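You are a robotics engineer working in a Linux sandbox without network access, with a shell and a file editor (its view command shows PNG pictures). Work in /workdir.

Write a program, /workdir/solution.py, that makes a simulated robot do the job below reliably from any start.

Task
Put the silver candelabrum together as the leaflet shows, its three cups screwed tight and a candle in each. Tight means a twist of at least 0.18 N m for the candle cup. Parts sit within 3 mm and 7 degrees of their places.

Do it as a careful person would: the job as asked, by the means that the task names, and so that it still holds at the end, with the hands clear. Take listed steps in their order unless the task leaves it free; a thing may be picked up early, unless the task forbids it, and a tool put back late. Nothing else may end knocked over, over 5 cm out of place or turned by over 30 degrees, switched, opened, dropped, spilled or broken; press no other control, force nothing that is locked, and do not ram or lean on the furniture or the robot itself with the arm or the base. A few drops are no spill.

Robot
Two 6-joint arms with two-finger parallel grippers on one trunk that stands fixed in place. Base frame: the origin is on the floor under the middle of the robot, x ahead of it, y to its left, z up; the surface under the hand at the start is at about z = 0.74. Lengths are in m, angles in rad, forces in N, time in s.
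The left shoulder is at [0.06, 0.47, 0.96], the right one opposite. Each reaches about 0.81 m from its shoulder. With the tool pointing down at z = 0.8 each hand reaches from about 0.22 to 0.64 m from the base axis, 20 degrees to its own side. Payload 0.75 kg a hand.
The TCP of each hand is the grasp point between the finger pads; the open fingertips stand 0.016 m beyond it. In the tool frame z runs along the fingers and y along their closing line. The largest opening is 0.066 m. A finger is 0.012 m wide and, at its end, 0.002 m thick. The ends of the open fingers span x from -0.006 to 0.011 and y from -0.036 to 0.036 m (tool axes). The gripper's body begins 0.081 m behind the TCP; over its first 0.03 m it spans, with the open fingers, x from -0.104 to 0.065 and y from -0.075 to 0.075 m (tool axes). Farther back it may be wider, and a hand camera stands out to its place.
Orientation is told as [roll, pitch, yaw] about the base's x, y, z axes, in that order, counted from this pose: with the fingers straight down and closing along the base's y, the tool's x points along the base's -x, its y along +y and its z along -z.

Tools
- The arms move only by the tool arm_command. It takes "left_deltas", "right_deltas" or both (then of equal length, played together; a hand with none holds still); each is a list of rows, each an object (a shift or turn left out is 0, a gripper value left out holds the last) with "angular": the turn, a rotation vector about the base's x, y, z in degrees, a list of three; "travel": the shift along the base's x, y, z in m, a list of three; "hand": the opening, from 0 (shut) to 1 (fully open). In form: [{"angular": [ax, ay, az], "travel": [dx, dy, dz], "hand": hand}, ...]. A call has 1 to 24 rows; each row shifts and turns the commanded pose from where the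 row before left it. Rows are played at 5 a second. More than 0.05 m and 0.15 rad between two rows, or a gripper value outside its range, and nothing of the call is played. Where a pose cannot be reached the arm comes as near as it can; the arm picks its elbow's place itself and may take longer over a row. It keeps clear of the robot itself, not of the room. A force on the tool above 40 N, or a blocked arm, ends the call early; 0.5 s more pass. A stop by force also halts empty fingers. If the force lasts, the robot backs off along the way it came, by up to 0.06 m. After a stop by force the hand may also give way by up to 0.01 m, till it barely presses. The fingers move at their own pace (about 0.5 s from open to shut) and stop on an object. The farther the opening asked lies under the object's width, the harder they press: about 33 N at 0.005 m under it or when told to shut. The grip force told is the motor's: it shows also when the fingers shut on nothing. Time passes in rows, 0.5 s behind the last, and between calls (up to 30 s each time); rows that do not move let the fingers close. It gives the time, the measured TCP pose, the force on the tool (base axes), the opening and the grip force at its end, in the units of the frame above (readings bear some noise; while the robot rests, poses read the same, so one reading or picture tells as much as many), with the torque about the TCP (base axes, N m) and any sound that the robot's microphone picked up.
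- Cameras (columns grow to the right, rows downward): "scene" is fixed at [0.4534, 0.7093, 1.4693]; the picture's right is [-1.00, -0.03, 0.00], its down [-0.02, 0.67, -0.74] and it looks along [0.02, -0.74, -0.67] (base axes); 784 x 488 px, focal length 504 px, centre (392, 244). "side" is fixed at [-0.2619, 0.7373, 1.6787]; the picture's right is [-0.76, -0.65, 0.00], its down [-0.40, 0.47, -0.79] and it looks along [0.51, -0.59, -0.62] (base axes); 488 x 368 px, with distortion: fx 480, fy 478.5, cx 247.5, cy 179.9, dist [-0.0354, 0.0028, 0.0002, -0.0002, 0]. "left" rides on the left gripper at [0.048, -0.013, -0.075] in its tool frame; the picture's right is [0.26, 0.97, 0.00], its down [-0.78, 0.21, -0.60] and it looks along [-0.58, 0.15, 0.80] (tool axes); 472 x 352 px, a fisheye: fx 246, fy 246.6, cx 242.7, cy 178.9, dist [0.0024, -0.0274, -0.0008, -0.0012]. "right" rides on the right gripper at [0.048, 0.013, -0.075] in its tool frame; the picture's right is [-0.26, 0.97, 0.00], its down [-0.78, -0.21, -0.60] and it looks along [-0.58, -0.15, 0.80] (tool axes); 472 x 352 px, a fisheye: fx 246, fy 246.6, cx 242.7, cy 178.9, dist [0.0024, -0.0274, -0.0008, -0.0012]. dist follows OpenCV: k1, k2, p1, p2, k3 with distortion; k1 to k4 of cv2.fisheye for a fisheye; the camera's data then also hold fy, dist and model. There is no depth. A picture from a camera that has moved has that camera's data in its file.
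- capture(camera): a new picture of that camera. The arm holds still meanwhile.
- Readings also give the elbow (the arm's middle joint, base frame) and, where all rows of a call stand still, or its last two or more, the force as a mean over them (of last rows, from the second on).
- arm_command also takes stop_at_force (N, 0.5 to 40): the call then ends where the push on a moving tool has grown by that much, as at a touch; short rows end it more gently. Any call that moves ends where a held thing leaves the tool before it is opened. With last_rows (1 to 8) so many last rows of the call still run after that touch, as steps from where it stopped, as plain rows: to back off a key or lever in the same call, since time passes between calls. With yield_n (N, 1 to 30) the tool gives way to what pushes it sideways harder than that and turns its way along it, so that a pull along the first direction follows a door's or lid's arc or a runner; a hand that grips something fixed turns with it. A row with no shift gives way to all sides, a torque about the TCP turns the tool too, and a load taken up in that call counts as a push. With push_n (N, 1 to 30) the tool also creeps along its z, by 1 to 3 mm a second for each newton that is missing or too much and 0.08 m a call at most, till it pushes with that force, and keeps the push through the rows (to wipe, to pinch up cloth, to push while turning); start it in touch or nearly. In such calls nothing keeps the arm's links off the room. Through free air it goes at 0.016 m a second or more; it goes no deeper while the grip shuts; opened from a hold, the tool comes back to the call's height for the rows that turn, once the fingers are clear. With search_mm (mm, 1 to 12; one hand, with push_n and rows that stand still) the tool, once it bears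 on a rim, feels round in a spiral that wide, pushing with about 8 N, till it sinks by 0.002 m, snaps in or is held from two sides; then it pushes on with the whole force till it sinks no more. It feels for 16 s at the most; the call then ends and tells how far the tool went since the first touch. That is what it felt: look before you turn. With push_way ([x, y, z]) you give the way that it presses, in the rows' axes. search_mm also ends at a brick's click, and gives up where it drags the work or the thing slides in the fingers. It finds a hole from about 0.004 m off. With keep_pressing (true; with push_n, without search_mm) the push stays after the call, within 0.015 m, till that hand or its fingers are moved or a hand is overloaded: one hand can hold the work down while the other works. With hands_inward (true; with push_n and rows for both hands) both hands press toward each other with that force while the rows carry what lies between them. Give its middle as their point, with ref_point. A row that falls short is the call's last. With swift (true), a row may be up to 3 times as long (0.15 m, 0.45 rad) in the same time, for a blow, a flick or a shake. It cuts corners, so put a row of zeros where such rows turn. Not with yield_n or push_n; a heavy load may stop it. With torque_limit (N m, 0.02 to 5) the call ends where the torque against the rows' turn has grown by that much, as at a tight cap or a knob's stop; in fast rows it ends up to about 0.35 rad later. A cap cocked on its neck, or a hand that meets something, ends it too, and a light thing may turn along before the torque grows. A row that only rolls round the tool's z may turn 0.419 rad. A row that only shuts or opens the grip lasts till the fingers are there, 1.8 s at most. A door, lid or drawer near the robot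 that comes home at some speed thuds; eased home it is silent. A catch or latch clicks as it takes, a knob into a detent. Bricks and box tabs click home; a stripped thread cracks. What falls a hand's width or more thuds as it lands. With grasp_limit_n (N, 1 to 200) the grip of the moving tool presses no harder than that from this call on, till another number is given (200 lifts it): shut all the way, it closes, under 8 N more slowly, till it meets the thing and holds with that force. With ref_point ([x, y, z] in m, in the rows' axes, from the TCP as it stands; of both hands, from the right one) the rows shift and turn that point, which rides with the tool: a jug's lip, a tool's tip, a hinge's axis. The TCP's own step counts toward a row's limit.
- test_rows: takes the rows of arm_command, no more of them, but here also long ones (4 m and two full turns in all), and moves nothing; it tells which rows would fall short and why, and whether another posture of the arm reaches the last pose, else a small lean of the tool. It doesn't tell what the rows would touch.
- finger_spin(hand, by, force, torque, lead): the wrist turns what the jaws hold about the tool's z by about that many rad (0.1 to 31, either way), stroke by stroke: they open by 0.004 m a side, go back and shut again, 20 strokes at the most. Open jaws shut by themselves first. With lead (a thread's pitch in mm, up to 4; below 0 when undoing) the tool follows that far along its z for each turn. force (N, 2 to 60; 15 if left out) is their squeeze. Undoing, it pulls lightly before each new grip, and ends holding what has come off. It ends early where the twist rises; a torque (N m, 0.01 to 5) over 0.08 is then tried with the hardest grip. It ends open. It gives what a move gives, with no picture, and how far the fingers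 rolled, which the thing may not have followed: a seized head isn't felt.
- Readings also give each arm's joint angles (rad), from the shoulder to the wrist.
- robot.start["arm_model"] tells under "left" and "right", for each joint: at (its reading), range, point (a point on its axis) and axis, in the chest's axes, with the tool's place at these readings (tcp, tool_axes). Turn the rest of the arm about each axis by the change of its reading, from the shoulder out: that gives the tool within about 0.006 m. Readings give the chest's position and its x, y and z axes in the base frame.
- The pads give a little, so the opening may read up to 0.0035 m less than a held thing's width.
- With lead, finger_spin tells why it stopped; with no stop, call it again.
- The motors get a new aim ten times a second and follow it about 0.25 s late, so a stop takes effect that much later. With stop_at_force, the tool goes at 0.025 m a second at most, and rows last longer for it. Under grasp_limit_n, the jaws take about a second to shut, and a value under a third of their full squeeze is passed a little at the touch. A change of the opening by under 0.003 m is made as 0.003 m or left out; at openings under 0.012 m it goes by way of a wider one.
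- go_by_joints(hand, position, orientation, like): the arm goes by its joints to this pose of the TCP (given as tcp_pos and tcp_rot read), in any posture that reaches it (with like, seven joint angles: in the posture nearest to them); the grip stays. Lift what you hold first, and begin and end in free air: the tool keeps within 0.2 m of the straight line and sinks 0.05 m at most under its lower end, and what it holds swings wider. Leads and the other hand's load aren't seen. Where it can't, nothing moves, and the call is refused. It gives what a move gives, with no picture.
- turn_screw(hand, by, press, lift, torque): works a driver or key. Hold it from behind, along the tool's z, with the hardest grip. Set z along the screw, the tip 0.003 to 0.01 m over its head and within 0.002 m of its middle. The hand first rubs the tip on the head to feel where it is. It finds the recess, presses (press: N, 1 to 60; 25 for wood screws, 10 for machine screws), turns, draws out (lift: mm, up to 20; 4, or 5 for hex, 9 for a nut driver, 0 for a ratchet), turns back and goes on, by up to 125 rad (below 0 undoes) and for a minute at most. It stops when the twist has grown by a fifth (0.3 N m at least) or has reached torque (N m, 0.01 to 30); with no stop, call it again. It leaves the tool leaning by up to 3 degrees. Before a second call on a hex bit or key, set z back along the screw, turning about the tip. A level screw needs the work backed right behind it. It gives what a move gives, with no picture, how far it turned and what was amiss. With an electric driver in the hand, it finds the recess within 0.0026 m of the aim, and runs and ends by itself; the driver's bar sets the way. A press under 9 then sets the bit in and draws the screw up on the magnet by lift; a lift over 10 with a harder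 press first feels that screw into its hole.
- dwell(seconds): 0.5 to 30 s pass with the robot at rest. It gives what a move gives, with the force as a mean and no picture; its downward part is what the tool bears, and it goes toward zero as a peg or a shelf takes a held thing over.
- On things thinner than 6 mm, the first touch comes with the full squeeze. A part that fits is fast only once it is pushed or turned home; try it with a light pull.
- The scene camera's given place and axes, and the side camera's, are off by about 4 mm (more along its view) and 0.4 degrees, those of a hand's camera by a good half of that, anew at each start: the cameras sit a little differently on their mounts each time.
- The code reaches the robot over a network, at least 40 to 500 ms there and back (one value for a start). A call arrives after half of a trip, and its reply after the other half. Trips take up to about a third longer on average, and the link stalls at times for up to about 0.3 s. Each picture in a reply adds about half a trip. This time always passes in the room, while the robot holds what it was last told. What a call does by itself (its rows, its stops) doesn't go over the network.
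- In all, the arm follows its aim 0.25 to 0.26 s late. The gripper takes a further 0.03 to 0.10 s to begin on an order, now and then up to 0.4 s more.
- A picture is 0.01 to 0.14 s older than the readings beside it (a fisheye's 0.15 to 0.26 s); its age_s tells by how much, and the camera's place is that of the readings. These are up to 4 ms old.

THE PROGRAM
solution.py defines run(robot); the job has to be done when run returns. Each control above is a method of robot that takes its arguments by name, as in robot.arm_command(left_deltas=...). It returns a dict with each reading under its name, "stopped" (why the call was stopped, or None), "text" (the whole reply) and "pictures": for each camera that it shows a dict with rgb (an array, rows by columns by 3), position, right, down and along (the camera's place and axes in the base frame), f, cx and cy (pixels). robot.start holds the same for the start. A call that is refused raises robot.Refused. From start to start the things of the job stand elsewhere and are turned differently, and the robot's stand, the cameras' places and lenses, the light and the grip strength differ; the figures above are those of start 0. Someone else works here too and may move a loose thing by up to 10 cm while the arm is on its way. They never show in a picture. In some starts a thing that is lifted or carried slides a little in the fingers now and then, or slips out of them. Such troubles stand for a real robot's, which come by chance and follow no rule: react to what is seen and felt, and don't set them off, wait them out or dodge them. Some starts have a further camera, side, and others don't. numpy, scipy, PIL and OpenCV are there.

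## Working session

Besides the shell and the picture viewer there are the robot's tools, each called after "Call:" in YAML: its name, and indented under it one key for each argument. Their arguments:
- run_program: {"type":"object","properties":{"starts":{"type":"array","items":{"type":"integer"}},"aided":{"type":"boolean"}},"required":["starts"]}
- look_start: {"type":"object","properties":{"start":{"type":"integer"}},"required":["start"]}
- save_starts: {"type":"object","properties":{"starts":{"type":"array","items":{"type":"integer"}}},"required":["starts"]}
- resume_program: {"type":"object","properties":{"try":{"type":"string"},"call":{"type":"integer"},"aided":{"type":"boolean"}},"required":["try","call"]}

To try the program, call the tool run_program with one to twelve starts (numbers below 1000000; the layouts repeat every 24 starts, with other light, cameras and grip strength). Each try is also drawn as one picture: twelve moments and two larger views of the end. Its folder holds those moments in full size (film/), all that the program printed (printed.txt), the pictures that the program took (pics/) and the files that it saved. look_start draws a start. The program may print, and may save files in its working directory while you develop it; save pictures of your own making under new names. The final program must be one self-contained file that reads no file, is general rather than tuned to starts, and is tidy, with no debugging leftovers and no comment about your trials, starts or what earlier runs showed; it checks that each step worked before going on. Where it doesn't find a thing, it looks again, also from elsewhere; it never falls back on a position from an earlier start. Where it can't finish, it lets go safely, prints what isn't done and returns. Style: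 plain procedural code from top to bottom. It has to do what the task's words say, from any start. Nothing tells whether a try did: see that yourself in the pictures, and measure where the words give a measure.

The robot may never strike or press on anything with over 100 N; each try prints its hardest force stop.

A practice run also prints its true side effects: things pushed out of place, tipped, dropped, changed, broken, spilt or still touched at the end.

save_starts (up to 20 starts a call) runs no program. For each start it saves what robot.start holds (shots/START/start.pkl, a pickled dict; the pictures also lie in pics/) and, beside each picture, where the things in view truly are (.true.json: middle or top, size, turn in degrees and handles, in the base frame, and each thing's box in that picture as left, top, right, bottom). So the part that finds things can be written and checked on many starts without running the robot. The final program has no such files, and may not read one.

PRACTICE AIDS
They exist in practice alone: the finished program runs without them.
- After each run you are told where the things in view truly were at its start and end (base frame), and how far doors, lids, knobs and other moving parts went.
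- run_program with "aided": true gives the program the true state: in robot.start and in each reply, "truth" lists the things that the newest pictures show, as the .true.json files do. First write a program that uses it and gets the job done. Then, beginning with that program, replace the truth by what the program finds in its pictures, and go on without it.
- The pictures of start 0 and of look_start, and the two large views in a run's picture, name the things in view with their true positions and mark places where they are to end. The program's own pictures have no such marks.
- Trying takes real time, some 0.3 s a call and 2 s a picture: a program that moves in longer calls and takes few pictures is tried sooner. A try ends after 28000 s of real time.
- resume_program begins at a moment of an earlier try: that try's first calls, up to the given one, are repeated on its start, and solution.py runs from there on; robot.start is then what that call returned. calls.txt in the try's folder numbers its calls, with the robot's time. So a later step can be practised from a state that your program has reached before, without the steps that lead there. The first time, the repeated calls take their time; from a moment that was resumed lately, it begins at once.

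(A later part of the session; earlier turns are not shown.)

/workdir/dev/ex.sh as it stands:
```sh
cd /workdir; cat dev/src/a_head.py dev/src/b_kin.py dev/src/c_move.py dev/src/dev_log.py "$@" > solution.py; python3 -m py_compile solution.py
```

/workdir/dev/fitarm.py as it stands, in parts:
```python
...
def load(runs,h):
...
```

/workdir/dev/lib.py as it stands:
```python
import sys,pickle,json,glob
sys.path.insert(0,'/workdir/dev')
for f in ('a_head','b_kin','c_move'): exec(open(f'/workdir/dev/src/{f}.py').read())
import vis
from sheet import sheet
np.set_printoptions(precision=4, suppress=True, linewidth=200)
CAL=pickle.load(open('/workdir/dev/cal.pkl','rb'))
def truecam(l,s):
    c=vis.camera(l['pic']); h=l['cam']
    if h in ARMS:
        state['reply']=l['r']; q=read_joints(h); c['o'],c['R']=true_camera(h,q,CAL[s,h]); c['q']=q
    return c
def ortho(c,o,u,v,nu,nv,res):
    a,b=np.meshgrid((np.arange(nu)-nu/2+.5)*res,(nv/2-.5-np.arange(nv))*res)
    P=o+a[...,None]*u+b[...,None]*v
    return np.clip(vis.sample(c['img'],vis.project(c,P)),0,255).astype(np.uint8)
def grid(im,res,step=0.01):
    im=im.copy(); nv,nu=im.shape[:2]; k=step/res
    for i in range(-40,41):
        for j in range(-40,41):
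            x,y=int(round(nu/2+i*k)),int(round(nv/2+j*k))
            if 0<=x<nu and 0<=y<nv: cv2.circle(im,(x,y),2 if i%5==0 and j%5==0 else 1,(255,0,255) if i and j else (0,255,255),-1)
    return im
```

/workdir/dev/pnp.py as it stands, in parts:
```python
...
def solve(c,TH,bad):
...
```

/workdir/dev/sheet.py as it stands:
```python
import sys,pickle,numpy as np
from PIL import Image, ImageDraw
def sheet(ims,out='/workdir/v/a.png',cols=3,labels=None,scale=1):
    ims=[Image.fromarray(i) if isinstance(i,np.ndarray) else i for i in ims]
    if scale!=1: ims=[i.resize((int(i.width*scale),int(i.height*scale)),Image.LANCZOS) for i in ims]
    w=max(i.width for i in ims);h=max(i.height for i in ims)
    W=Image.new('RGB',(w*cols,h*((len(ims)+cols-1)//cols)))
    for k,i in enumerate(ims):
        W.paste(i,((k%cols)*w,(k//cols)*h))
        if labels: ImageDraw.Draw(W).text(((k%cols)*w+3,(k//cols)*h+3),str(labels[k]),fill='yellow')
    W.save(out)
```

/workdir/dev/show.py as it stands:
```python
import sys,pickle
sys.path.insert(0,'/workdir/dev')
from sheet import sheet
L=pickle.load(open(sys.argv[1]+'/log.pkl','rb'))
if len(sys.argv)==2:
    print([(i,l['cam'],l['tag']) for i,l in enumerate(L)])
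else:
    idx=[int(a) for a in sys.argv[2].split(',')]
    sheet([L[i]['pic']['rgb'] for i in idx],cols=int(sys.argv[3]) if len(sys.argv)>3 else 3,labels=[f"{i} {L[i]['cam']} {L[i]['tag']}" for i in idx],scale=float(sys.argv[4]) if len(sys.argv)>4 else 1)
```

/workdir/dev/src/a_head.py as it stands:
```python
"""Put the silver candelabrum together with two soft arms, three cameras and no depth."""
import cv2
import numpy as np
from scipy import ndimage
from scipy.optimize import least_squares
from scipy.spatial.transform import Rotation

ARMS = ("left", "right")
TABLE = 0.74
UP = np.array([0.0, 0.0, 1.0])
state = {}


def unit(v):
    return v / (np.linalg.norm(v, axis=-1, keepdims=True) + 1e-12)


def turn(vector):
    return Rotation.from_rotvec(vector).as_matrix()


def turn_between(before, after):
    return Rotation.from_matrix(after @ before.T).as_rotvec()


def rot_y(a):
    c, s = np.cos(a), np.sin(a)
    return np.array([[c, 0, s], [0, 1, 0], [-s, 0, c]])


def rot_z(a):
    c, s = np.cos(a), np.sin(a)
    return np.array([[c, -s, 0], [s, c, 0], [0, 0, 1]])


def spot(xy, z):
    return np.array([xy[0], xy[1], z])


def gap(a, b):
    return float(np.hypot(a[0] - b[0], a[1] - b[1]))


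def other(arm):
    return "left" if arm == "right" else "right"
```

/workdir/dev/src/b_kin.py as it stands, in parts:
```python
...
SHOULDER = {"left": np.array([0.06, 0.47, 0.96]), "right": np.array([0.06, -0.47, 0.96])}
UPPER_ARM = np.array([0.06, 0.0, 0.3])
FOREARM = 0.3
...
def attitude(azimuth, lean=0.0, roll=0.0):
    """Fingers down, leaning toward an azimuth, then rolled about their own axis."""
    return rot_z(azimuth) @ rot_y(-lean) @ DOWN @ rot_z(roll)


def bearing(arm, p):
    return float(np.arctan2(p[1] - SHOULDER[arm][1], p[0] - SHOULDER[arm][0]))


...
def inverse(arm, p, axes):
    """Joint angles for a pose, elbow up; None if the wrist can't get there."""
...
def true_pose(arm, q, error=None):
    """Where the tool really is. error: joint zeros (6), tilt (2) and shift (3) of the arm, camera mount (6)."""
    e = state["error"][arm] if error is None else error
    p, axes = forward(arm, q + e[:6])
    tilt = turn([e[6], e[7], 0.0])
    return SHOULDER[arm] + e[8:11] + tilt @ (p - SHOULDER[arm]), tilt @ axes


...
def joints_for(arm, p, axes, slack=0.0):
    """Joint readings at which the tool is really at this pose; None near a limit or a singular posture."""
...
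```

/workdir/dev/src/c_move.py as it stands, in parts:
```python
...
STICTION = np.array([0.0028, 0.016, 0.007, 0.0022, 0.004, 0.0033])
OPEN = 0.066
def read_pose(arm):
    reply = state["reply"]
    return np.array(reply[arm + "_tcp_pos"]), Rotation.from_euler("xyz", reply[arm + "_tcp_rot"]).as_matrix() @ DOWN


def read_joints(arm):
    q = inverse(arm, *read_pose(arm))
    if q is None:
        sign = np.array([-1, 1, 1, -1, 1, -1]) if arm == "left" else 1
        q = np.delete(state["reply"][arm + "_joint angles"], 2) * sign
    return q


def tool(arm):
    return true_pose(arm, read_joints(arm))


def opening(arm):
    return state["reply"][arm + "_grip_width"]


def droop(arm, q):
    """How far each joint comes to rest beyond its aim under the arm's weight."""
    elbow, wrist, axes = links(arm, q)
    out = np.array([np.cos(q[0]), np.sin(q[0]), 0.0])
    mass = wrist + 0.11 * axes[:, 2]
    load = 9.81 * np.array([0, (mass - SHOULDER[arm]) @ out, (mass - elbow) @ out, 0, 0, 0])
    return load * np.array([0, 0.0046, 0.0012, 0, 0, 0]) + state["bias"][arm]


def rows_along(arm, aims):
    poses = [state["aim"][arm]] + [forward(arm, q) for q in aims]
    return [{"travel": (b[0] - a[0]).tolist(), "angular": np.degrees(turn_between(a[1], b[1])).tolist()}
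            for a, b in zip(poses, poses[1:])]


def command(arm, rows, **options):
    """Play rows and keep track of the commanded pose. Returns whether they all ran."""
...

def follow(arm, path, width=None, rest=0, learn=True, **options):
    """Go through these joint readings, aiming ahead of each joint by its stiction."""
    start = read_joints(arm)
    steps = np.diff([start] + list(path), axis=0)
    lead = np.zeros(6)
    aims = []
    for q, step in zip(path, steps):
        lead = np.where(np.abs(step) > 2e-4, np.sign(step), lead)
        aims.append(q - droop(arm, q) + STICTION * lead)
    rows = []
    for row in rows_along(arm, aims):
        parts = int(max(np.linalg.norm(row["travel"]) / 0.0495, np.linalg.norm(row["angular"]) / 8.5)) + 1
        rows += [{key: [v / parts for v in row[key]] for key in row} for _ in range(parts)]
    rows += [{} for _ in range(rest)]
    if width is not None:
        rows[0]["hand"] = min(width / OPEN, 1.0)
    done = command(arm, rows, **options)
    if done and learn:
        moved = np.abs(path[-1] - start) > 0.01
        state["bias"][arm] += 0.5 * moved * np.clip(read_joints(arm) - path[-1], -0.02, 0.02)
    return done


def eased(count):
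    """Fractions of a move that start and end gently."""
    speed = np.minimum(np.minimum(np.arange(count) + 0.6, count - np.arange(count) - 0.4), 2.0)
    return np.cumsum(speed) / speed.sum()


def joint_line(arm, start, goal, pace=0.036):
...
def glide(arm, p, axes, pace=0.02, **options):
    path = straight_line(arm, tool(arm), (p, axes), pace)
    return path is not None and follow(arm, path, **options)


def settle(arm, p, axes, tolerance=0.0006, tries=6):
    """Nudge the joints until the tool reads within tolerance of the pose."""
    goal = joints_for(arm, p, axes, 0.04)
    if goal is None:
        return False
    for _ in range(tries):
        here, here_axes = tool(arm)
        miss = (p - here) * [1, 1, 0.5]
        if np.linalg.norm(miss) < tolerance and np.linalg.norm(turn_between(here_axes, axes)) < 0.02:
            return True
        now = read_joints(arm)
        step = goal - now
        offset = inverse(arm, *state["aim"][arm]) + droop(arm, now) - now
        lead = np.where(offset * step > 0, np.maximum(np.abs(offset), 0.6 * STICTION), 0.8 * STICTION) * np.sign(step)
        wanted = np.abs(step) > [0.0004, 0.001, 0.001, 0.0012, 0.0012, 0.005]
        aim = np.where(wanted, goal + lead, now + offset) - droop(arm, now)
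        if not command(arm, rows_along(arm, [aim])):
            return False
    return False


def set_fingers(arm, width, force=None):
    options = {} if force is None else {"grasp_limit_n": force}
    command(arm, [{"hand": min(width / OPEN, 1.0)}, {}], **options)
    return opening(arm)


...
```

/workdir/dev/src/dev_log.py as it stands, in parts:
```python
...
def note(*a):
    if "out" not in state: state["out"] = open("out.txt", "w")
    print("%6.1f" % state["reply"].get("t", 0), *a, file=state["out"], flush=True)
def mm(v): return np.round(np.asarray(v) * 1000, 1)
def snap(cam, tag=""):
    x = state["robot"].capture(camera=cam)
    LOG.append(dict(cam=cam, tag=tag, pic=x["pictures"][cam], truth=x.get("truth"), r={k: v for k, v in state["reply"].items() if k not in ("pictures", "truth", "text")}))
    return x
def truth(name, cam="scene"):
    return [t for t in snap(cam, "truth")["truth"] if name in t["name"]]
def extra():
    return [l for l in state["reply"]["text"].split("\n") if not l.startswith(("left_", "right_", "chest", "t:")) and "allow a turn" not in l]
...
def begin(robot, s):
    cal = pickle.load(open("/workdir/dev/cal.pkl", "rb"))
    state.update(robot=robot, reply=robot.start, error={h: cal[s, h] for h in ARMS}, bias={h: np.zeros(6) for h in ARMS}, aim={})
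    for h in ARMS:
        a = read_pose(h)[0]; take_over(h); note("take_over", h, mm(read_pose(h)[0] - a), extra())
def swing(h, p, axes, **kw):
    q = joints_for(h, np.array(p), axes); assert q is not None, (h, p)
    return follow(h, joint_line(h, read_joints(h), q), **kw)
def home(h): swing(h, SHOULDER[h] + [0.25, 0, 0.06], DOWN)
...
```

```bash
cd /workdir && sed -i 's/UPPER_ARM = np.array(\[0.06, 0.0, 0.3\])/UPPER_ARM = np.array([0.0596, 0.0, 0.3])/' dev/src/b_kin.py && python3 - <<'EOF'
import re
s=open('/workdir/dev/src/c_move.py').read()
s=s.replace('''    q = inverse(arm, *read_pose(arm))
    if q is None:
        sign = np.array([-1, 1, 1, -1, 1, -1]) if arm == "left" else 1
        q = np.delete(state["reply"][arm + "_joint angles"], 2) * sign
    return q
''','''    """The mean of the joint readings and of what the pose reading implies."""
    sign = np.array([-1, 1, 1, -1, 1, -1]) if arm == "left" else 1
    read = np.delete(state["reply"][arm + "_joint angles"], 2) * sign
    implied = inverse(arm, *read_pose(arm))
    return read if implied is None or np.abs(implied - read).max() > 0.012 else (read + implied) / 2
''')
s=s.replace(' + state["bias"][arm]\n','\n')
a=s.index('def follow'); b=s.index('def eased')
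s=s[:a]+'''def follow(arm, path, width=None, rest=0, learn=True, **options):
    """Go through these joint readings, aiming ahead of each joint by the pull it needs to move that way."""
    ahead, back = state["pull"][arm]
    way, travelled, aims = np.zeros(6), np.zeros(6), []
    for q, step in zip(path, np.diff([read_joints(arm)] + list(path), axis=0)):
        fresh = (np.abs(step) > 1e-4) & (np.sign(step) != way)
        way = np.where(fresh, np.sign(step), way)
        travelled = np.where(fresh, 0, travelled) + step
        aims.append(q - droop(arm, q) + (ahead + back) / 2 + way * (ahead - back) / 2)
    rows = []
    for row in rows_along(arm, aims):
        parts = int(max(np.linalg.norm(row["travel"]) / 0.0495, np.linalg.norm(row["angular"]) / 8.5)) + 1
        rows += [{key: [v / parts for v in row[key]] for key in row} for _ in range(parts)]
    rows += [{} for _ in range(rest)]
    if width is not None:
        rows[0]["hand"] = min(width / OPEN, 1.0)
    done = command(arm, rows, **options)
    if done and learn:
        short = 0.6 * np.clip(path[-1] - read_joints(arm), -0.012, 0.012)
        ahead += short * (travelled > 0.0015)
        back += short * (travelled < -0.0015)
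    return done


'''+s[b:]
a=s.index('def settle'); b=s.index('def set_fingers')
s=s[:a]+'''def carried(arm, point, q=None):
    """Where a point given in the tool's axes is."""
    p, axes = true_pose(arm, read_joints(arm) if q is None else q)
    return p + axes @ point


def trimmed(arm, q, point, target):
    """Bring a point of the tool over a target, mostly with the wrist, whose joints stick the least."""
    weight = np.array([0.12, 0.0, 0.04, 1.0, 1.0, 0.0])
    here = carried(arm, point, q)
    slope = np.array([carried(arm, point, q + 1e-4 * step) - here for step in np.diag(weight)]).T[:2] / 1e-4
    step = slope.T @ np.linalg.solve(slope @ slope.T + 1e-4 * np.eye(2), (target - here)[:2])
    return q + weight * np.clip(step, -0.05, 0.05)


def plumb(arm, point, target):
    """Joint readings that put a point of the tool on a target nearly straight above or below it."""
    p, axes = tool(arm)
    q = joints_for(arm, p + UP * (target - p - axes @ point)[2], axes, 0.06)
    return read_joints(arm) if q is None else trimmed(arm, q, point, target)


def ease_to(arm, point, target, pace=0.004, **options):
    return follow(arm, joint_line(arm, read_joints(arm), plumb(arm, point, target), pace), **options)


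def line_up(arm, point, target, tolerance=0.0004):
    for _ in range(4):
        if gap(carried(arm, point), target) < tolerance:
            break
        follow(arm, [trimmed(arm, read_joints(arm), point, target)])


def feel_in(arm, point, mouth, sink=0.0035):
    """Lower a held part's opening past a mouth; where it rests on the rim, circle lightly until it drops in."""
    pressed = plumb(arm, point, mouth - UP * (sink + 0.0035))
    follow(arm, joint_line(arm, read_joints(arm), pressed, 0.002), learn=False)
    for radius in (0.0, 0.0016, 0.0027, 0.0038):
        if radius:
            angles = np.arange(14) * np.pi / 6
            ring = mouth + radius * np.stack([np.cos(angles), np.sin(angles), 0 * angles], 1)
            follow(arm, [trimmed(arm, pressed, point, p) for p in ring] + [pressed], learn=False)
        note("   feel", radius, mm(carried(arm, point) - mouth))  # dev
        if carried(arm, point)[2] < mouth[2] - sink:
            return True
    return False


'''+s[b:]
open('/workdir/dev/src/c_move.py','w').write(s)
s=open('/workdir/dev/src/dev_log.py').read()
s=s.replace('bias={h: np.zeros(6) for h in ARMS}','pull={h: np.array([STICTION, -STICTION]) for h in ARMS}')
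open('/workdir/dev/src/dev_log.py','w').write(s)
EOF
cat > dev/ecommon.py <<'EOF'

PAD = np.array([0.003, 0, 0.008])
def rep(h, point, target, tag):
    note(tag, h, "miss", mm(carried(h, point) - target), "F", state["reply"][h + "_contact_force"], "w", opening(h), state["reply"][h + "_finger_force"])
def arrive(h, point, target, axes):
    glide(h, target + UP * 0.025 - axes @ point, axes, 0.015); rep(h, point, target, " 25")
    glide(h, target + UP * 0.010 - axes @ point, axes, 0.005); rep(h, point, target, " 10")
    ease_to(h, point, target); rep(h, point, target, "  0"); t = state["reply"]["t"]
    line_up(h, point, target); rep(h, point, target, "  lined %.1f" % (state["reply"]["t"] - t))
def pick(h, xy, z, axes, width, force=25, pad=PAD):
    p = spot(xy, z) - axes @ pad
    swing(h, spot(p, 0.97), axes, width=width)
    arrive(h, pad, spot(xy, z), axes); snap(h, "at")
    set_fingers(h, 0, force); rep(h, pad, spot(xy, z), "shut"); snap(h, "shut")
    return p
def show(*names):
    for t in snap("scene")["truth"]:
        if any(n in t["name"] for n in names): note("   ", t["name"], t["centre"], t["yaw"], t["tilt"], t["foot_top_z"])
def thread(h, point, mouth, B, seat, watch=True):
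    swing(h, mouth + UP * .045 - B @ point, B)
    arrive(h, point, mouth + UP * .003, B); snap(h, "over"); snap(other(h), "over")
    ok = feel_in(h, point, mouth); snap(other(h), "felt")
    if not ok: raise RuntimeError("not in")
    here = carried(h, point)
    while here[2] > seat + .004:
        t = spot(here, max(seat, here[2] - .02)); ease_to(h, point, t, 0.005, learn=False); rep(h, point, spot(mouth, t[2]), "  down")
        z = carried(h, point)[2]
        if z > here[2] - .002: break
        here = spot(here, z)
def away(h, width, back=0.04, top=0.98):
    set_fingers(h, width); p, B = tool(h); glide(h, p - B[:, 2] * back, B, 0.01); glide(h, spot(p - B[:, 2] * back, top), B)
EOF
cat > dev/e6.py <<'EOF'
def main(robot):
    begin(robot, 9)
    F = np.array([0.3667, -0.1098]); h = "left"
    A = attitude(np.radians(-27)); pad = np.array([0.003, 0, 0.0205])
    p = pick(h, (0.510, 0.423), 0.7525, A, 0.032, 200, pad)
    glide(h, spot(p, 0.80), A, 0.008); snap(h, "lifted")
    glide(h, spot(p, 0.98), A); show("branch")
    swing(h, [0.45, 0.2, 1.0], attitude(np.radians(-100), np.radians(45), np.radians(-60)))
    B = attitude(np.radians(-110), np.radians(90), np.radians(-90))
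    thread(h, pad + [0, .009, 0], spot(F, .9035), B, 0.858)
    snap(h, "down"); snap("right", "down"); show("branch", "foot")
    away(h, 0.023); snap("right", "out"); show("branch", "foot")
    swing(h, [0.45, 0.2, 1.0], attitude(np.radians(-100), np.radians(45), np.radians(-60)))
    A = attitude(bearing(h, (.552, .241)), np.radians(35)); gz = 0.013
    p = pick(h, (.552, .241), TABLE + gz, A, 0.045)
    glide(h, spot(p, 0.97), A); snap(h, "lifted")
    B = attitude(bearing(h, F), np.radians(35))
    thread(h, PAD + B.T @ (-UP * gz), spot(F + [.002, .001], .9035), B, 0.868)
    away(h, 0.04); show("branch", "foot", "riser"); snap("right", "out")
    home(h)
    h = "right"; A = attitude(bearing(h, F)); gz = 0.0095
    swing(h, [.3, -.3, 1.0], A)
    p = pick(h, (.321, -.33), TABLE + gz, A, 0.066)
    glide(h, spot(p, 0.97), A); snap(h, "lifted")
    thread(h, PAD + A.T @ (-UP * gz), spot(F, .9035), A, 0.891)
    snap(h, "down"); away(h, 0.066); snap(h, "out"); show("branch", "foot", "pan")
EOF
bash dev/ex.sh dev/ecommon.py dev/e6.py
```

```text
(no output)
```

Call:
resume_program:
  try: "runs/008_start9"
  call: 145
  aided: true

```text
start 9: the program ran to its end; ended at 367 s after 98 calls; force stops 0; side effects: none; picture: runs/010_start9/film.png
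truly, at the start (base frame, m): candelabrum foot middle [0.335, -0.169, 0.822], turned -11.0 degrees; reel collar middle [0.322, 0.359, 0.748], turned 144.0 degrees; fluted stem middle [0.355, 0.291, 0.764], turned -178.0 degrees; gilt knop middle [0.488, 0.149, 0.749], turned 62.0 degrees; silver branch middle [0.51, 0.423, 0.753], turned 153.0 degrees; plain riser middle [0.552, 0.241, 0.753], turned -69.0 degrees; drip pan middle [0.321, -0.33, 0.745], turned 173.0 degrees; gilt nozzle middle [0.459, -0.025, 0.751], turned 25.0 degrees; red candle middle [0.457, -0.275, 0.779], turned -109.0 degrees; drip pan middle [0.325, 0.171, 0.745], turned 40.0 degrees; gilt nozzle middle [0.384, -0.002, 0.751], turned 57.0 degrees; red candle middle [0.549, -0.016, 0.779], turned 132.0 degrees; drip pan middle [0.588, -0.32, 0.745], turned 113.0 degrees; gilt nozzle middle [0.656, -0.229, 0.751], turned 91.0 degrees; red candle middle [0.593, 0.145, 0.779], turned 178.0 degrees; candle cup middle [0.59, 0.063, 0.758], turned 171.0 degrees
truly, at the end (base frame, m): candelabrum foot middle [0.367, -0.11, 0.822], turned -13.0 degrees; reel collar middle [0.367, -0.11, 0.774], turned 44.0 degrees; fluted stem middle [0.367, -0.11, 0.806], turned -133.0 degrees; gilt knop middle [0.367, -0.11, 0.839], turned -12.0 degrees; silver branch middle [0.367, -0.11, 0.856], turned -179.0 degrees; plain riser middle [0.552, 0.241, 0.753], turned -69.0 degrees; drip pan middle [0.367, -0.109, 0.871], turned 172.0 degrees; gilt nozzle middle [0.459, -0.025, 0.751], turned 25.0 degrees; red candle middle [0.457, -0.275, 0.779], turned -109.0 degrees; drip pan middle [0.325, 0.171, 0.745], turned 40.0 degrees; gilt nozzle middle [0.384, -0.002, 0.751], turned 57.0 degrees; red candle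 middle [0.549, -0.016, 0.779], turned 132.0 degrees; drip pan middle [0.588, -0.32, 0.745], turned 113.0 degrees; gilt nozzle middle [0.656, -0.229, 0.751], turned 91.0 degrees; red candle middle [0.593, 0.145, 0.779], turned 178.0 degrees; candle cup middle [0.59, 0.063, 0.758], turned 171.0 degrees
```

```bash
cd /workdir && cut -c1-160 runs/010_start9/out.txt; python3 dev/show.py runs/010_start9
```

```text
 233.2 take_over left [-0.4  0.3 -0.1] []
 234.1 take_over right [ 0.  -0.1  0. ] []
 239.9  25 left miss [-0.1 -1.3 25.7] F [3.7, 0.1, 2.9] w 0.0323 0.1
 241.6  10 left miss [-0.3 -0.1  9.5] F [2.6, -1.3, 3.7] w 0.0323 0.2
 243.2   0 left miss [-1.3 -0.  -1.3] F [0.9, -0.7, 3.2] w 0.0323 0.1
 246.1   lined 2.9 left miss [ 0.1  0.3 -1. ] F [-4.2, 0.9, -0.8] w 0.0323 0.1
 247.8 shut left miss [ 0.6 -0.4 -0.9] F [-0.3, 0.5, 0.3] w 0.0179 21.5
 253.3     silver branch [0.511, 0.424, 0.959] 153.0 89 [0.945, 0.974]
 260.9  25 left miss [ 0.6  0.2 24.7] F [-11.1, 8.6, 2.2] w 0.0179 21.5
 262.4  10 left miss [0.7 0.  8.5] F [-10.3, 10.8, 1.9] w 0.0179 20.8
 264.1   0 left miss [ 0.8 -0.1 -0.6] F [-8.9, 8.0, 2.7] w 0.0179 21.6
 266.0   lined 1.9 left miss [ 0.3  0.1 -0.9] F [5.1, -3.0, -2.5] w 0.0179 20.8
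 269.0    feel 0.0 [ 1.2 -0.9 -1.3]
 272.7    feel 0.0016 [ 0.1  0.4 -5.9]
 275.1   down left miss [ 2.  -0.8 17.2] F [-7.3, 6.8, 9.9] w 0.0181 20.6
 277.1   down left miss [ 2.3 -1.3 19.1] F [-11.6, 12.1, 11.2] w 0.0181 21.0
 277.1     candelabrum foot [0.367, -0.11, 0.817] -13.0 0 [0.735, 0.899]
 277.1     silver branch [0.369, -0.108, 0.901] 158.0 5 [0.87, 0.932]
 283.5     candelabrum foot [0.367, -0.11, 0.822] -13.0 0 [0.74, 0.903]
 283.5     silver branch [0.367, -0.109, 0.856] -179.0 0 [0.83, 0.881]
 290.0  25 left miss [ -0.2   0.7 209.4] F [11.2, -4.8, 0.6] w 0.0449 0.1
 290.0  10 left miss [ -0.2   0.7 209.4] F [11.2, -4.8, 0.6] w 0.0449 0.1
 290.9   0 left miss [ -0.1   0.6 209.3] F [2.7, -1.8, -0.4] w 0.0449 0.1
 294.9   lined 4.0 left miss [ -0.2  -0.4 210.5] F [2.6, -1.2, -0.1] w 0.0449 0.1
 296.6 shut left miss [ -1.1   0.3 209.6] F [-0.7, 0.2, -1.0] w 0.0 16.8
 303.5  25 left miss [-0.8  0.  26.1] F [2.0, -4.6, 4.4] w 0.0 16.5
 305.3  10 left miss [-0.5 -0.3 10.8] F [2.3, -3.6, 4.2] w 0.0 17.3
 306.8   0 left miss [-0.4  0.2  2.1] F [1.6, -3.5, 3.9] w 0.0 16.8
 310.9   lined 4.1 left miss [-0.1 -1.3  0.9] F [5.1, -8.5, 1.2] w 0.0 16.3
 314.0    feel 0.0 [ 1.5  1.4 -8.6]
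 316.4   down left miss [5.2 4.1 4.9] F [1.9, -1.3, 7.2] w 0.0 16.5
 318.0   down left miss [5.  3.9 4.7] F [2.4, 0.0, 7.0] w 0.0 16.8
 319.1   down left miss [ 5.   5.7 -0. ] F [3.3, -1.4, 5.0] w 0.0 16.7
 324.2     candelabrum foot [0.367, -0.11, 0.822] -13.0 0 [0.74, 0.903]
 324.2     silver branch [0.367, -0.11, 0.856] -179.0 0 [0.83, 0.881]
 324.2     plain riser [0.552, 0.241, 0.753] -69.0 0 [0.74, 0.766]
 338.5  25 right miss [ 0.7 -0.9 23.5] F [2.3, 1.0, 3.2] w 0.0659 0.1
 340.1  10 right miss [-0.8  0.5  9.9] F [3.1, 0.7, 3.4] w 0.0659 0.1
 341.6   0 right miss [-0.9 -0.1 -0.3] F [-2.3, -1.0, 4.5] w 0.0659 0.1
 343.5   lined 1.9 right miss [-0.1 -0.3 -0.4] F [-1.9, 0.3, 0.5] w 0.0659 0.0
 345.8 shut right miss [ 0.5 -0.1 -0.3] F [0.0, 0.6, 2.2] w 0.0521 21.0
 353.7  25 right miss [-0.2 -0.3 24. ] F [1.4, 2.5, 3.4] w 0.0521 21.4
 355.2  10 right miss [0.2 0.3 9.9] F [2.0, 2.2, 5.4] w 0.0521 21.1
 356.8   0 right miss [ 0.1  0.1 -0.6] F [1.3, 1.9, 4.1] w 0.0521 20.9
 356.8   lined 0.0 right miss [ 0.1  0.1 -0.6] F [1.3, 1.9, 4.1] w 0.0521 20.9
 359.7    feel 0.0 [ 0.1  0.3 -7.7]
 361.1   down right miss [0.3 0.3 0.3] F [1.2, 2.3, 3.3] w 0.0521 21.3
 366.0     candelabrum foot [0.367, -0.11, 0.822] -13.0 0 [0.74, 0.903]
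 366.0     silver branch [0.367, -0.11, 0.856] -179.0 0 [0.83, 0.881]
 366.0     drip pan [0.367, -0.109, 0.871] 172.0 0 [0.866, 0.876]
 366.0     drip pan [0.325, 0.171, 0.745] 40.0 0 [0.74, 0.75]
 366.0     drip pan [0.588, -0.32, 0.745] 113.0 0 [0.74, 0.75]
[(0, 'left', 'at'), (1, 'left', 'shut'), (2, 'left', 'lifted'), (3, 'scene', ''), (4, 'left', 'over'), (5, 'right', 'over'), (6, 'right', 'felt'), (7, 'left', 'down'), (8, 'right', 'down'), (9, 'scene', ''), (10, 'right', 'out'), (11, 'scene', ''), (12, 'left', 'at'), (13, 'left', 'shut'), (14, 'left', 'lifted'), (15, 'left', 'over'), (16, 'right', 'over'), (17, 'right', 'felt'), (18, 'scene', ''), (19, 'right', 'out'), (20, 'right', 'at'), (21, 'right', 'shut'), (22, 'right', 'lifted'), (23, 'right', 'over'), (24, 'left', 'over'), (25, 'left', 'felt'), (26, 'right', 'down'), (27, 'right', 'out'), (28, 'scene', '')]
```

```bash
cd /workdir && python3 dev/show.py runs/010_start9 0,2,4,5,6,8,7,10,20,23,26,27 3
```

```text
(no output)
```

View /workdir/v/a.png

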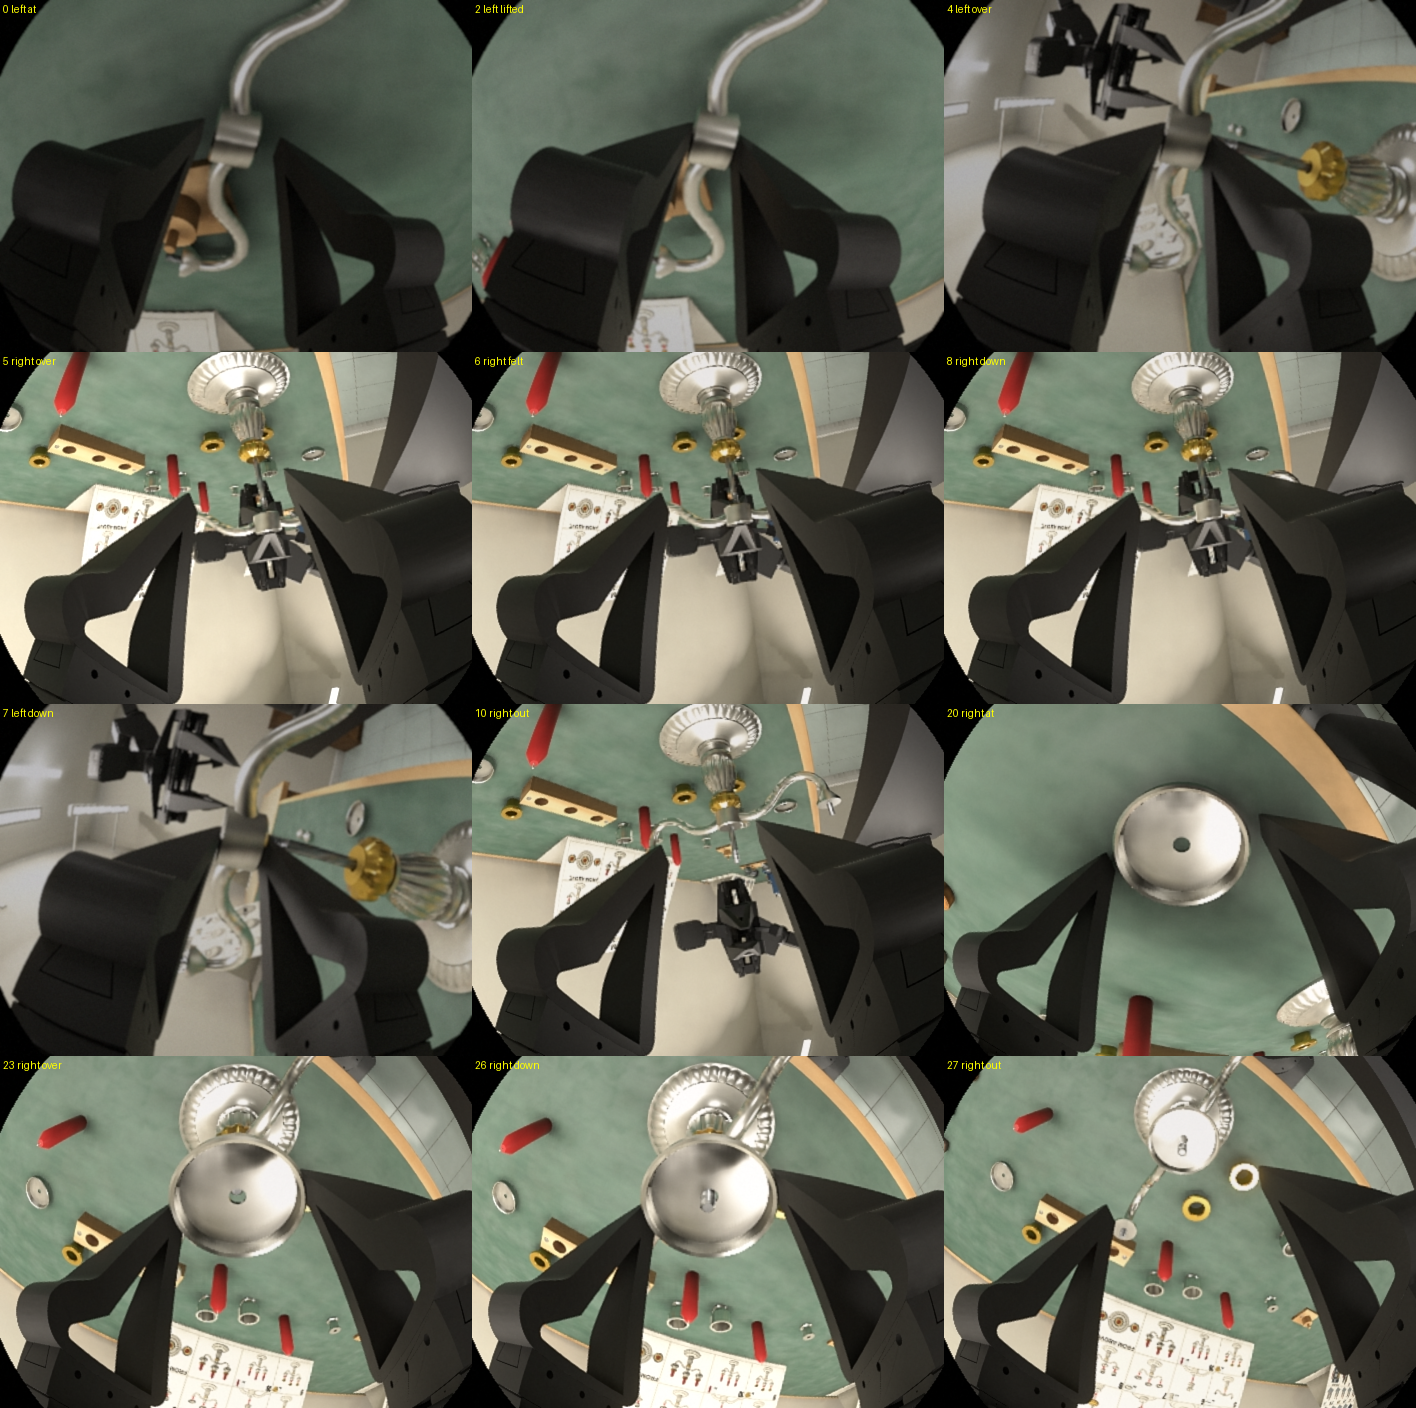

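```bash
cd /workdir && python3 - <<'EOF'
exec(open('/workdir/dev/lib.py').read())
L=pickle.load(open('runs/010_start9/log.pkl','rb'))
ims=[cv2.flip(L[i]['pic']['rgb'][0:200,180:320],-1) for i in (5,6,8,10)]
sheet(ims,cols=4,scale=2.5)
EOF
```

```text
(no output)
```

View /workdir/v/a.png

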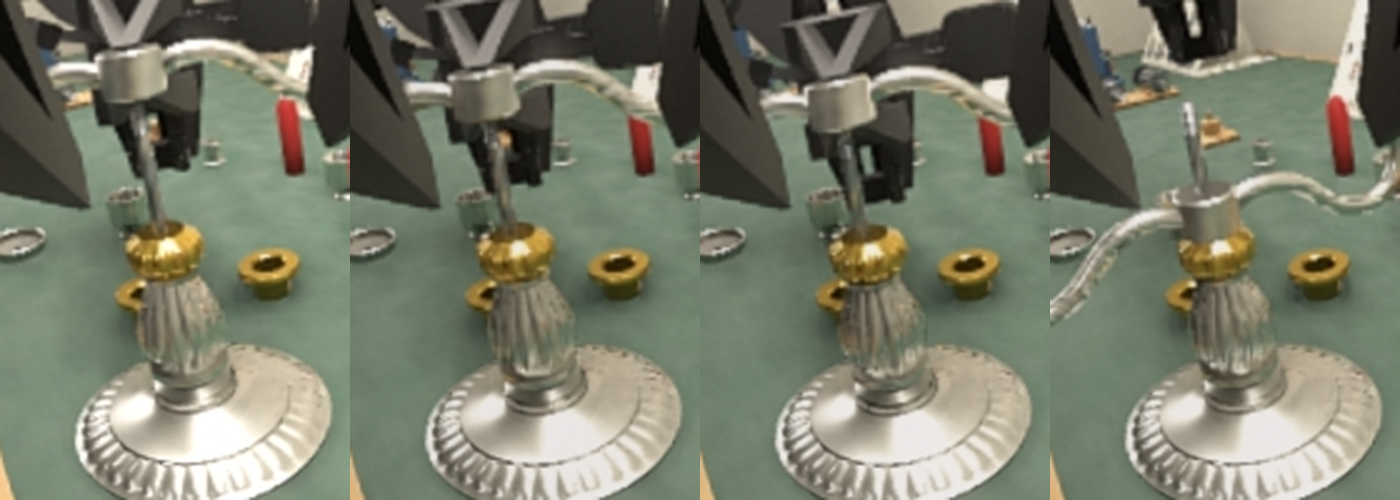

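```bash
cd /workdir && grep -n "283\.\|277\." runs/010_start9/calls.txt | cut -c1-100; python3 - <<'EOF'
exec(open('/workdir/dev/lib.py').read())
L=[l for l in pickle.load(open('runs/006_start9/log.pkl','rb')) if l.get('cam')=='left']
L=sorted(L,key=lambda l:gap(l['pic']['position'],(.45,.05)))[:8]
A=[ortho(truecam(l,9),np.array([.5,.05,.776]),np.array([0,-1.,0]),np.array([1.,0,0]),800,700,0.0004) for l in L]
sheet([grid(np.percentile(np.array(A),65,axis=0).astype(np.uint8),0.0004)],cols=1)
EOF
```

```text
175:175 277.1 s arm_command
176:176 277.3 s capture
177:177 277.7 s capture
181:181 283.5 s arm_command
182:182 283.7 s capture
```

View /workdir/v/a.png

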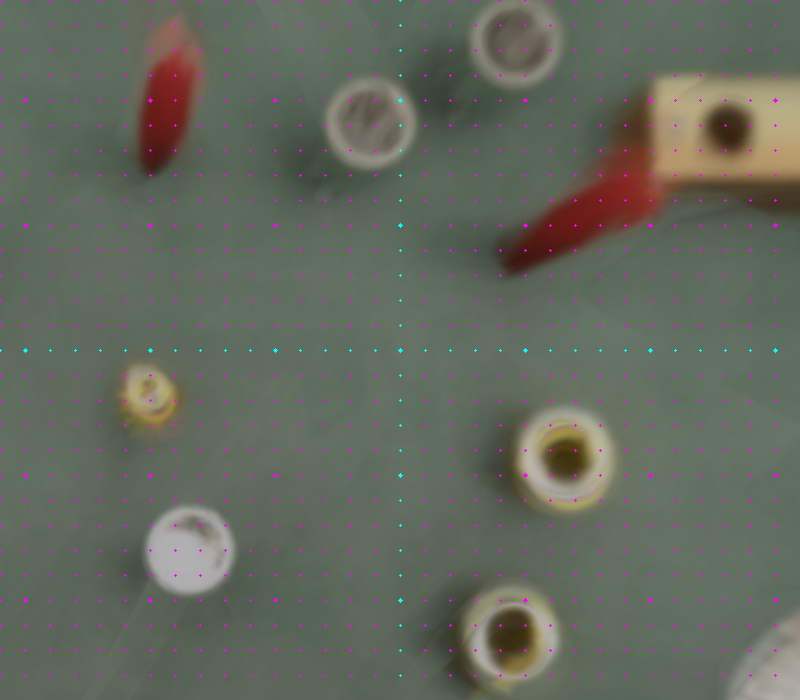

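```bash
cd /workdir && cat >> dev/ecommon.py <<'EOF'
def choose(h, xy, z, lean, top=0.97, offs=(0, 20, -20, 40, -40, 60, -60, 80, -80)):
    for o in offs:
        A = attitude(bearing(h, xy) + np.radians(o), np.radians(lean))
        if all(joints_for(h, spot(xy, zz) - A @ PAD, A) is not None for zz in (z, (z + top) / 2, top)): return A
    raise RuntimeError("no attitude %s %s" % (h, xy))
EOF
cat > dev/e7.py <<'EOF'
def main(robot):
    begin(robot, 9)
    F = np.array([0.3669, -0.1097]); h = "left"
    swing(h, [0.45, 0.2, 1.0], attitude(np.radians(-100), np.radians(45), np.radians(-60)))
    A = choose(h, (.552, .241), .753, 35, offs=(20, 40)); gz = 0.013
    p = pick(h, (.552, .241), TABLE + gz, A, 0.045)
    glide(h, spot(p, 0.97), A); snap(h, "lifted")
    B = attitude(bearing(h, F), np.radians(35))
    thread(h, PAD + B.T @ (-UP * gz), spot(F, .9035), B, 0.868)
    away(h, 0.04); show("branch", "foot", "riser"); snap("right", "out")
    home(h)
    h = "right"; A = attitude(bearing(h, F)); gz = 0.0095
    swing(h, [.3, -.3, 1.0], A)
    for xy, S, top, seat in [((.321, -.33), F, .9035, .893), ((.588, -.32), None, .8815, .870)]:
        A = attitude(bearing(h, xy))
        p = pick(h, xy, TABLE + gz, A, 0.066)
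        glide(h, spot(p, 0.95), A); snap(h, "lifted")
        if S is None:
            a = np.radians(truth("branch")[0]["yaw"]); S = F - .1 * np.array([np.cos(a), np.sin(a)])
        A = attitude(bearing(h, S))
        thread(h, PAD + A.T @ (-UP * gz), spot(S, top), A, seat)
        snap(h, "down"); away(h, 0.066, top=0.95); snap(h, "out"); show("branch", "foot", "pan")
    swing(h, [0.30, -0.27, 0.98], attitude(np.radians(65), np.radians(45)))
    h = "left"; gz = 0.026
    A = choose(h, (.420, .134), .766, 35, offs=(-40, -60))
    p = pick(h, (.420, .134), TABLE + gz, A, 0.05)
    glide(h, spot(p, 0.97), A); snap(h, "lifted")
    point = PAD + B.T @ (-UP * gz); mouth = spot(F, .9035)
    swing(h, mouth + UP * .03 - B @ point, B)
    arrive(h, point, mouth + UP * .003, B); snap(h, "over"); snap("right", "over")
    for d in (.002, .005, .008, .011):
        ease_to(h, point, mouth - UP * d, 0.002, learn=False); rep(h, point, mouth, "press %g" % d); note(extra())
    snap(h, "pressed"); snap("right", "pressed")
    set_fingers(h, 0.05); snap("right", "open"); away(h, 0.05); snap("right", "out"); show("cup", "foot"); home(h)
EOF
bash dev/ex.sh dev/ecommon.py dev/e7.py
```

```text
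(no output)
```

Call:
resume_program:
  try: "runs/010_start9"
  call: 182
  aided: true

```text
start 9: the program ran to its end; ended at 473 s after 131 calls; force stops 0; side effects: none; picture: runs/011_start9/film.png
truly, at the start (base frame, m): candelabrum foot middle [0.335, -0.169, 0.822], turned -11.0 degrees; reel collar middle [0.322, 0.359, 0.748], turned 144.0 degrees; fluted stem middle [0.355, 0.291, 0.764], turned -178.0 degrees; gilt knop middle [0.488, 0.149, 0.749], turned 62.0 degrees; silver branch middle [0.51, 0.423, 0.753], turned 153.0 degrees; plain riser middle [0.552, 0.241, 0.753], turned -69.0 degrees; drip pan middle [0.321, -0.33, 0.745], turned 173.0 degrees; gilt nozzle middle [0.459, -0.025, 0.751], turned 25.0 degrees; red candle middle [0.457, -0.275, 0.779], turned -109.0 degrees; drip pan middle [0.325, 0.171, 0.745], turned 40.0 degrees; gilt nozzle middle [0.384, -0.002, 0.751], turned 57.0 degrees; red candle middle [0.549, -0.016, 0.779], turned 132.0 degrees; drip pan middle [0.588, -0.32, 0.745], turned 113.0 degrees; gilt nozzle middle [0.656, -0.229, 0.751], turned 91.0 degrees; red candle middle [0.593, 0.145, 0.779], turned 178.0 degrees; candle cup middle [0.59, 0.063, 0.758], turned 171.0 degrees
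truly, at the end (base frame, m): candelabrum foot middle [0.367, -0.109, 0.822], turned -13.0 degrees; reel collar middle [0.366, -0.109, 0.774], turned 44.0 degrees; fluted stem middle [0.366, -0.109, 0.806], turned -133.0 degrees; gilt knop middle [0.366, -0.109, 0.839], turned -12.0 degrees; silver branch middle [0.366, -0.109, 0.856], turned -176.0 degrees; plain riser middle [0.366, -0.109, 0.879], turned -143.0 degrees; drip pan middle [0.366, -0.109, 0.897], turned -166.0 degrees; gilt nozzle middle [0.459, -0.025, 0.751], turned 25.0 degrees; red candle middle [0.457, -0.275, 0.779], turned -109.0 degrees; drip pan middle [0.325, 0.171, 0.745], turned 40.0 degrees; gilt nozzle middle [0.381, -0.011, 0.751], turned 59.0 degrees; red candle middle [0.549, -0.016, 0.779], turned 132.0 degrees; drip pan middle [0.482, -0.144, 0.745], turned 16.0 degrees; gilt nozzle middle [0.656, -0.229, 0.751], turned 91.0 degrees; red candle middle [0.593, 0.145, 0.779], turned 178.0 degrees; candle cup middle [0.59, 0.063, 0.758], turned 171.0 degrees
```

```bash
cd /workdir && grep -v "  25 \|  10 \|   0 " runs/011_start9/out.txt | cut -c1-160; python3 dev/show.py runs/011_start9
```

```text
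 284.7 take_over left [-0.4  0.1 -0.5] []
 285.7 take_over right [0. 0. 0.] []
 299.1   lined 0.0 left miss [ 0.1 -0.   1.3] F [-7.7, 5.0, 3.9] w 0.0449 0.0
 300.8 shut left miss [ 1.4 -1.1  1.1] F [-4.8, 2.4, 3.3] w 0.0197 20.8
 316.4   lined 3.8 left miss [0.3 0.4 0.5] F [1.5, -1.5, 0.0] w 0.0197 21.2
 319.4    feel 0.0 [ 0.1 -0.3 -3.3]
 323.1    feel 0.0016 [-0.4 -0.7 -7.4]
 325.5   down left miss [-0.3 -1.1  3. ] F [0.4, -1.7, 3.8] w 0.0195 21.0
 327.1   down left miss [-0.6 -1.4  3.4] F [2.7, -5.9, 4.3] w 0.0195 21.5
 332.8     candelabrum foot [0.367, -0.109, 0.822] -13.0 0 [0.74, 0.903]
 332.8     silver branch [0.367, -0.109, 0.856] -177.0 0 [0.83, 0.881]
 332.8     plain riser [0.367, -0.109, 0.879] -144.0 0 [0.866, 0.892]
 353.8   lined 2.9 right miss [-0.3 -0.1 -0.1] F [-4.5, -2.7, 10.6] w 0.0659 0.0
 355.6 shut right miss [ 0.8  1.  -0. ] F [-1.5, -0.9, 3.8] w 0.0518 20.9
 366.2   lined 0.0 right miss [0.3 0.1 1.1] F [2.5, 1.4, 3.4] w 0.0518 20.8
 369.4    feel 0.0 [ 0.6  0.6 -7.1]
 374.4     candelabrum foot [0.367, -0.109, 0.822] -13.0 0 [0.74, 0.903]
 374.4     silver branch [0.367, -0.109, 0.856] -177.0 0 [0.83, 0.881]
 374.4     drip pan [0.367, -0.109, 0.897] -167.0 0 [0.892, 0.902]
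 374.4     drip pan [0.325, 0.171, 0.745] 40.0 0 [0.74, 0.75]
 374.4     drip pan [0.588, -0.32, 0.745] 113.0 0 [0.74, 0.75]
 388.5   lined 3.9 right miss [ 0.  -0.3  0.2] F [-5.9, -2.3, -0.1] w 0.0658 0.1
 390.7 shut right miss [1.8 0.1 0.7] F [-6.6, -1.1, 0.5] w 0.0517 21.0
 405.9   lined 3.8 right miss [0.2 0.3 0.5] F [7.5, 6.3, 1.8] w 0.0517 20.6
 409.1    feel 0.0 [-0.1 -0.3 -6.2]
 410.6   down right miss [0.4 0.7 3.7] F [8.1, 7.2, 10.9] w 0.0517 21.0
 415.5     candelabrum foot [0.367, -0.109, 0.822] -13.0 0 [0.74, 0.903]
 415.5     silver branch [0.366, -0.109, 0.856] -176.0 0 [0.83, 0.882]
 415.5     drip pan [0.366, -0.109, 0.897] -166.0 0 [0.892, 0.902]
 415.5     drip pan [0.325, 0.171, 0.745] 40.0 0 [0.74, 0.75]
 415.5     drip pan [0.482, -0.144, 0.745] 16.0 0 [0.74, 0.75]
 434.4   lined 3.9 left miss [-0.9  0.1  1.6] F [-2.7, 1.9, -1.6] w 0.0505 0.2
 436.6 shut left miss [-0.8 -1.1  2.5] F [-2.1, 0.3, -0.4] w 0.0322 20.3
 440.6 left 11 {} stopped in row 11 (left hand): the held thing left the tool; the commanded pose is now the measured one []
 452.9   lined 3.9 left miss [-0.8 -0.1  0.8] F [-3.3, 6.4, -3.4] w 0.0 13.7
 455.4 press 0.002 left miss [ 1.7 -0.3 -0.5] F [-0.2, 0.7, 2.6] w 0.0 14.1
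 455.4 []
 457.0 press 0.005 left miss [-2.  -2.8 -3.9] F [2.4, -3.0, 4.1] w 0.0 14.6
 457.0 []
 458.8 press 0.008 left miss [ 1.   0.1 -9.6] F [2.4, -5.7, 2.6] w 0.0 14.6
 458.8 []
 459.7 press 0.011 left miss [ -1.3  -1.2 -10.2] F [1.2, -4.0, 3.5] w 0.0 14.7
 459.7 []
 466.8     candelabrum foot [0.367, -0.109, 0.822] -13.0 0 [0.74, 0.903]
 466.8     candle cup [0.59, 0.063, 0.758] 171.0 0 [0.74, 0.776]
[(0, 'left', 'at'), (1, 'left', 'shut'), (2, 'left', 'lifted'), (3, 'left', 'over'), (4, 'right', 'over'), (5, 'right', 'felt'), (6, 'scene', ''), (7, 'right', 'out'), (8, 'right', 'at'), (9, 'right', 'shut'), (10, 'right', 'lifted'), (11, 'right', 'over'), (12, 'left', 'over'), (13, 'left', 'felt'), (14, 'right', 'down'), (15, 'right', 'out'), (16, 'scene', ''), (17, 'right', 'at'), (18, 'right', 'shut'), (19, 'right', 'lifted'), (20, 'scene', 'truth'), (21, 'right', 'over'), (22, 'left', 'over'), (23, 'left', 'felt'), (24, 'right', 'down'), (25, 'right', 'out'), (26, 'scene', ''), (27, 'left', 'at'), (28, 'left', 'shut'), (29, 'left', 'lifted'), (30, 'left', 'over'), (31, 'right', 'over'), (32, 'left', 'pressed'), (33, 'right', 'pressed'), (34, 'right', 'open'), (35, 'right', 'out'), (36, 'scene', '')]
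```

```bash
cd /workdir && python3 dev/show.py runs/011_start9 21,24,25,27,28,29,30,15,36 3
```

```text
(no output)
```

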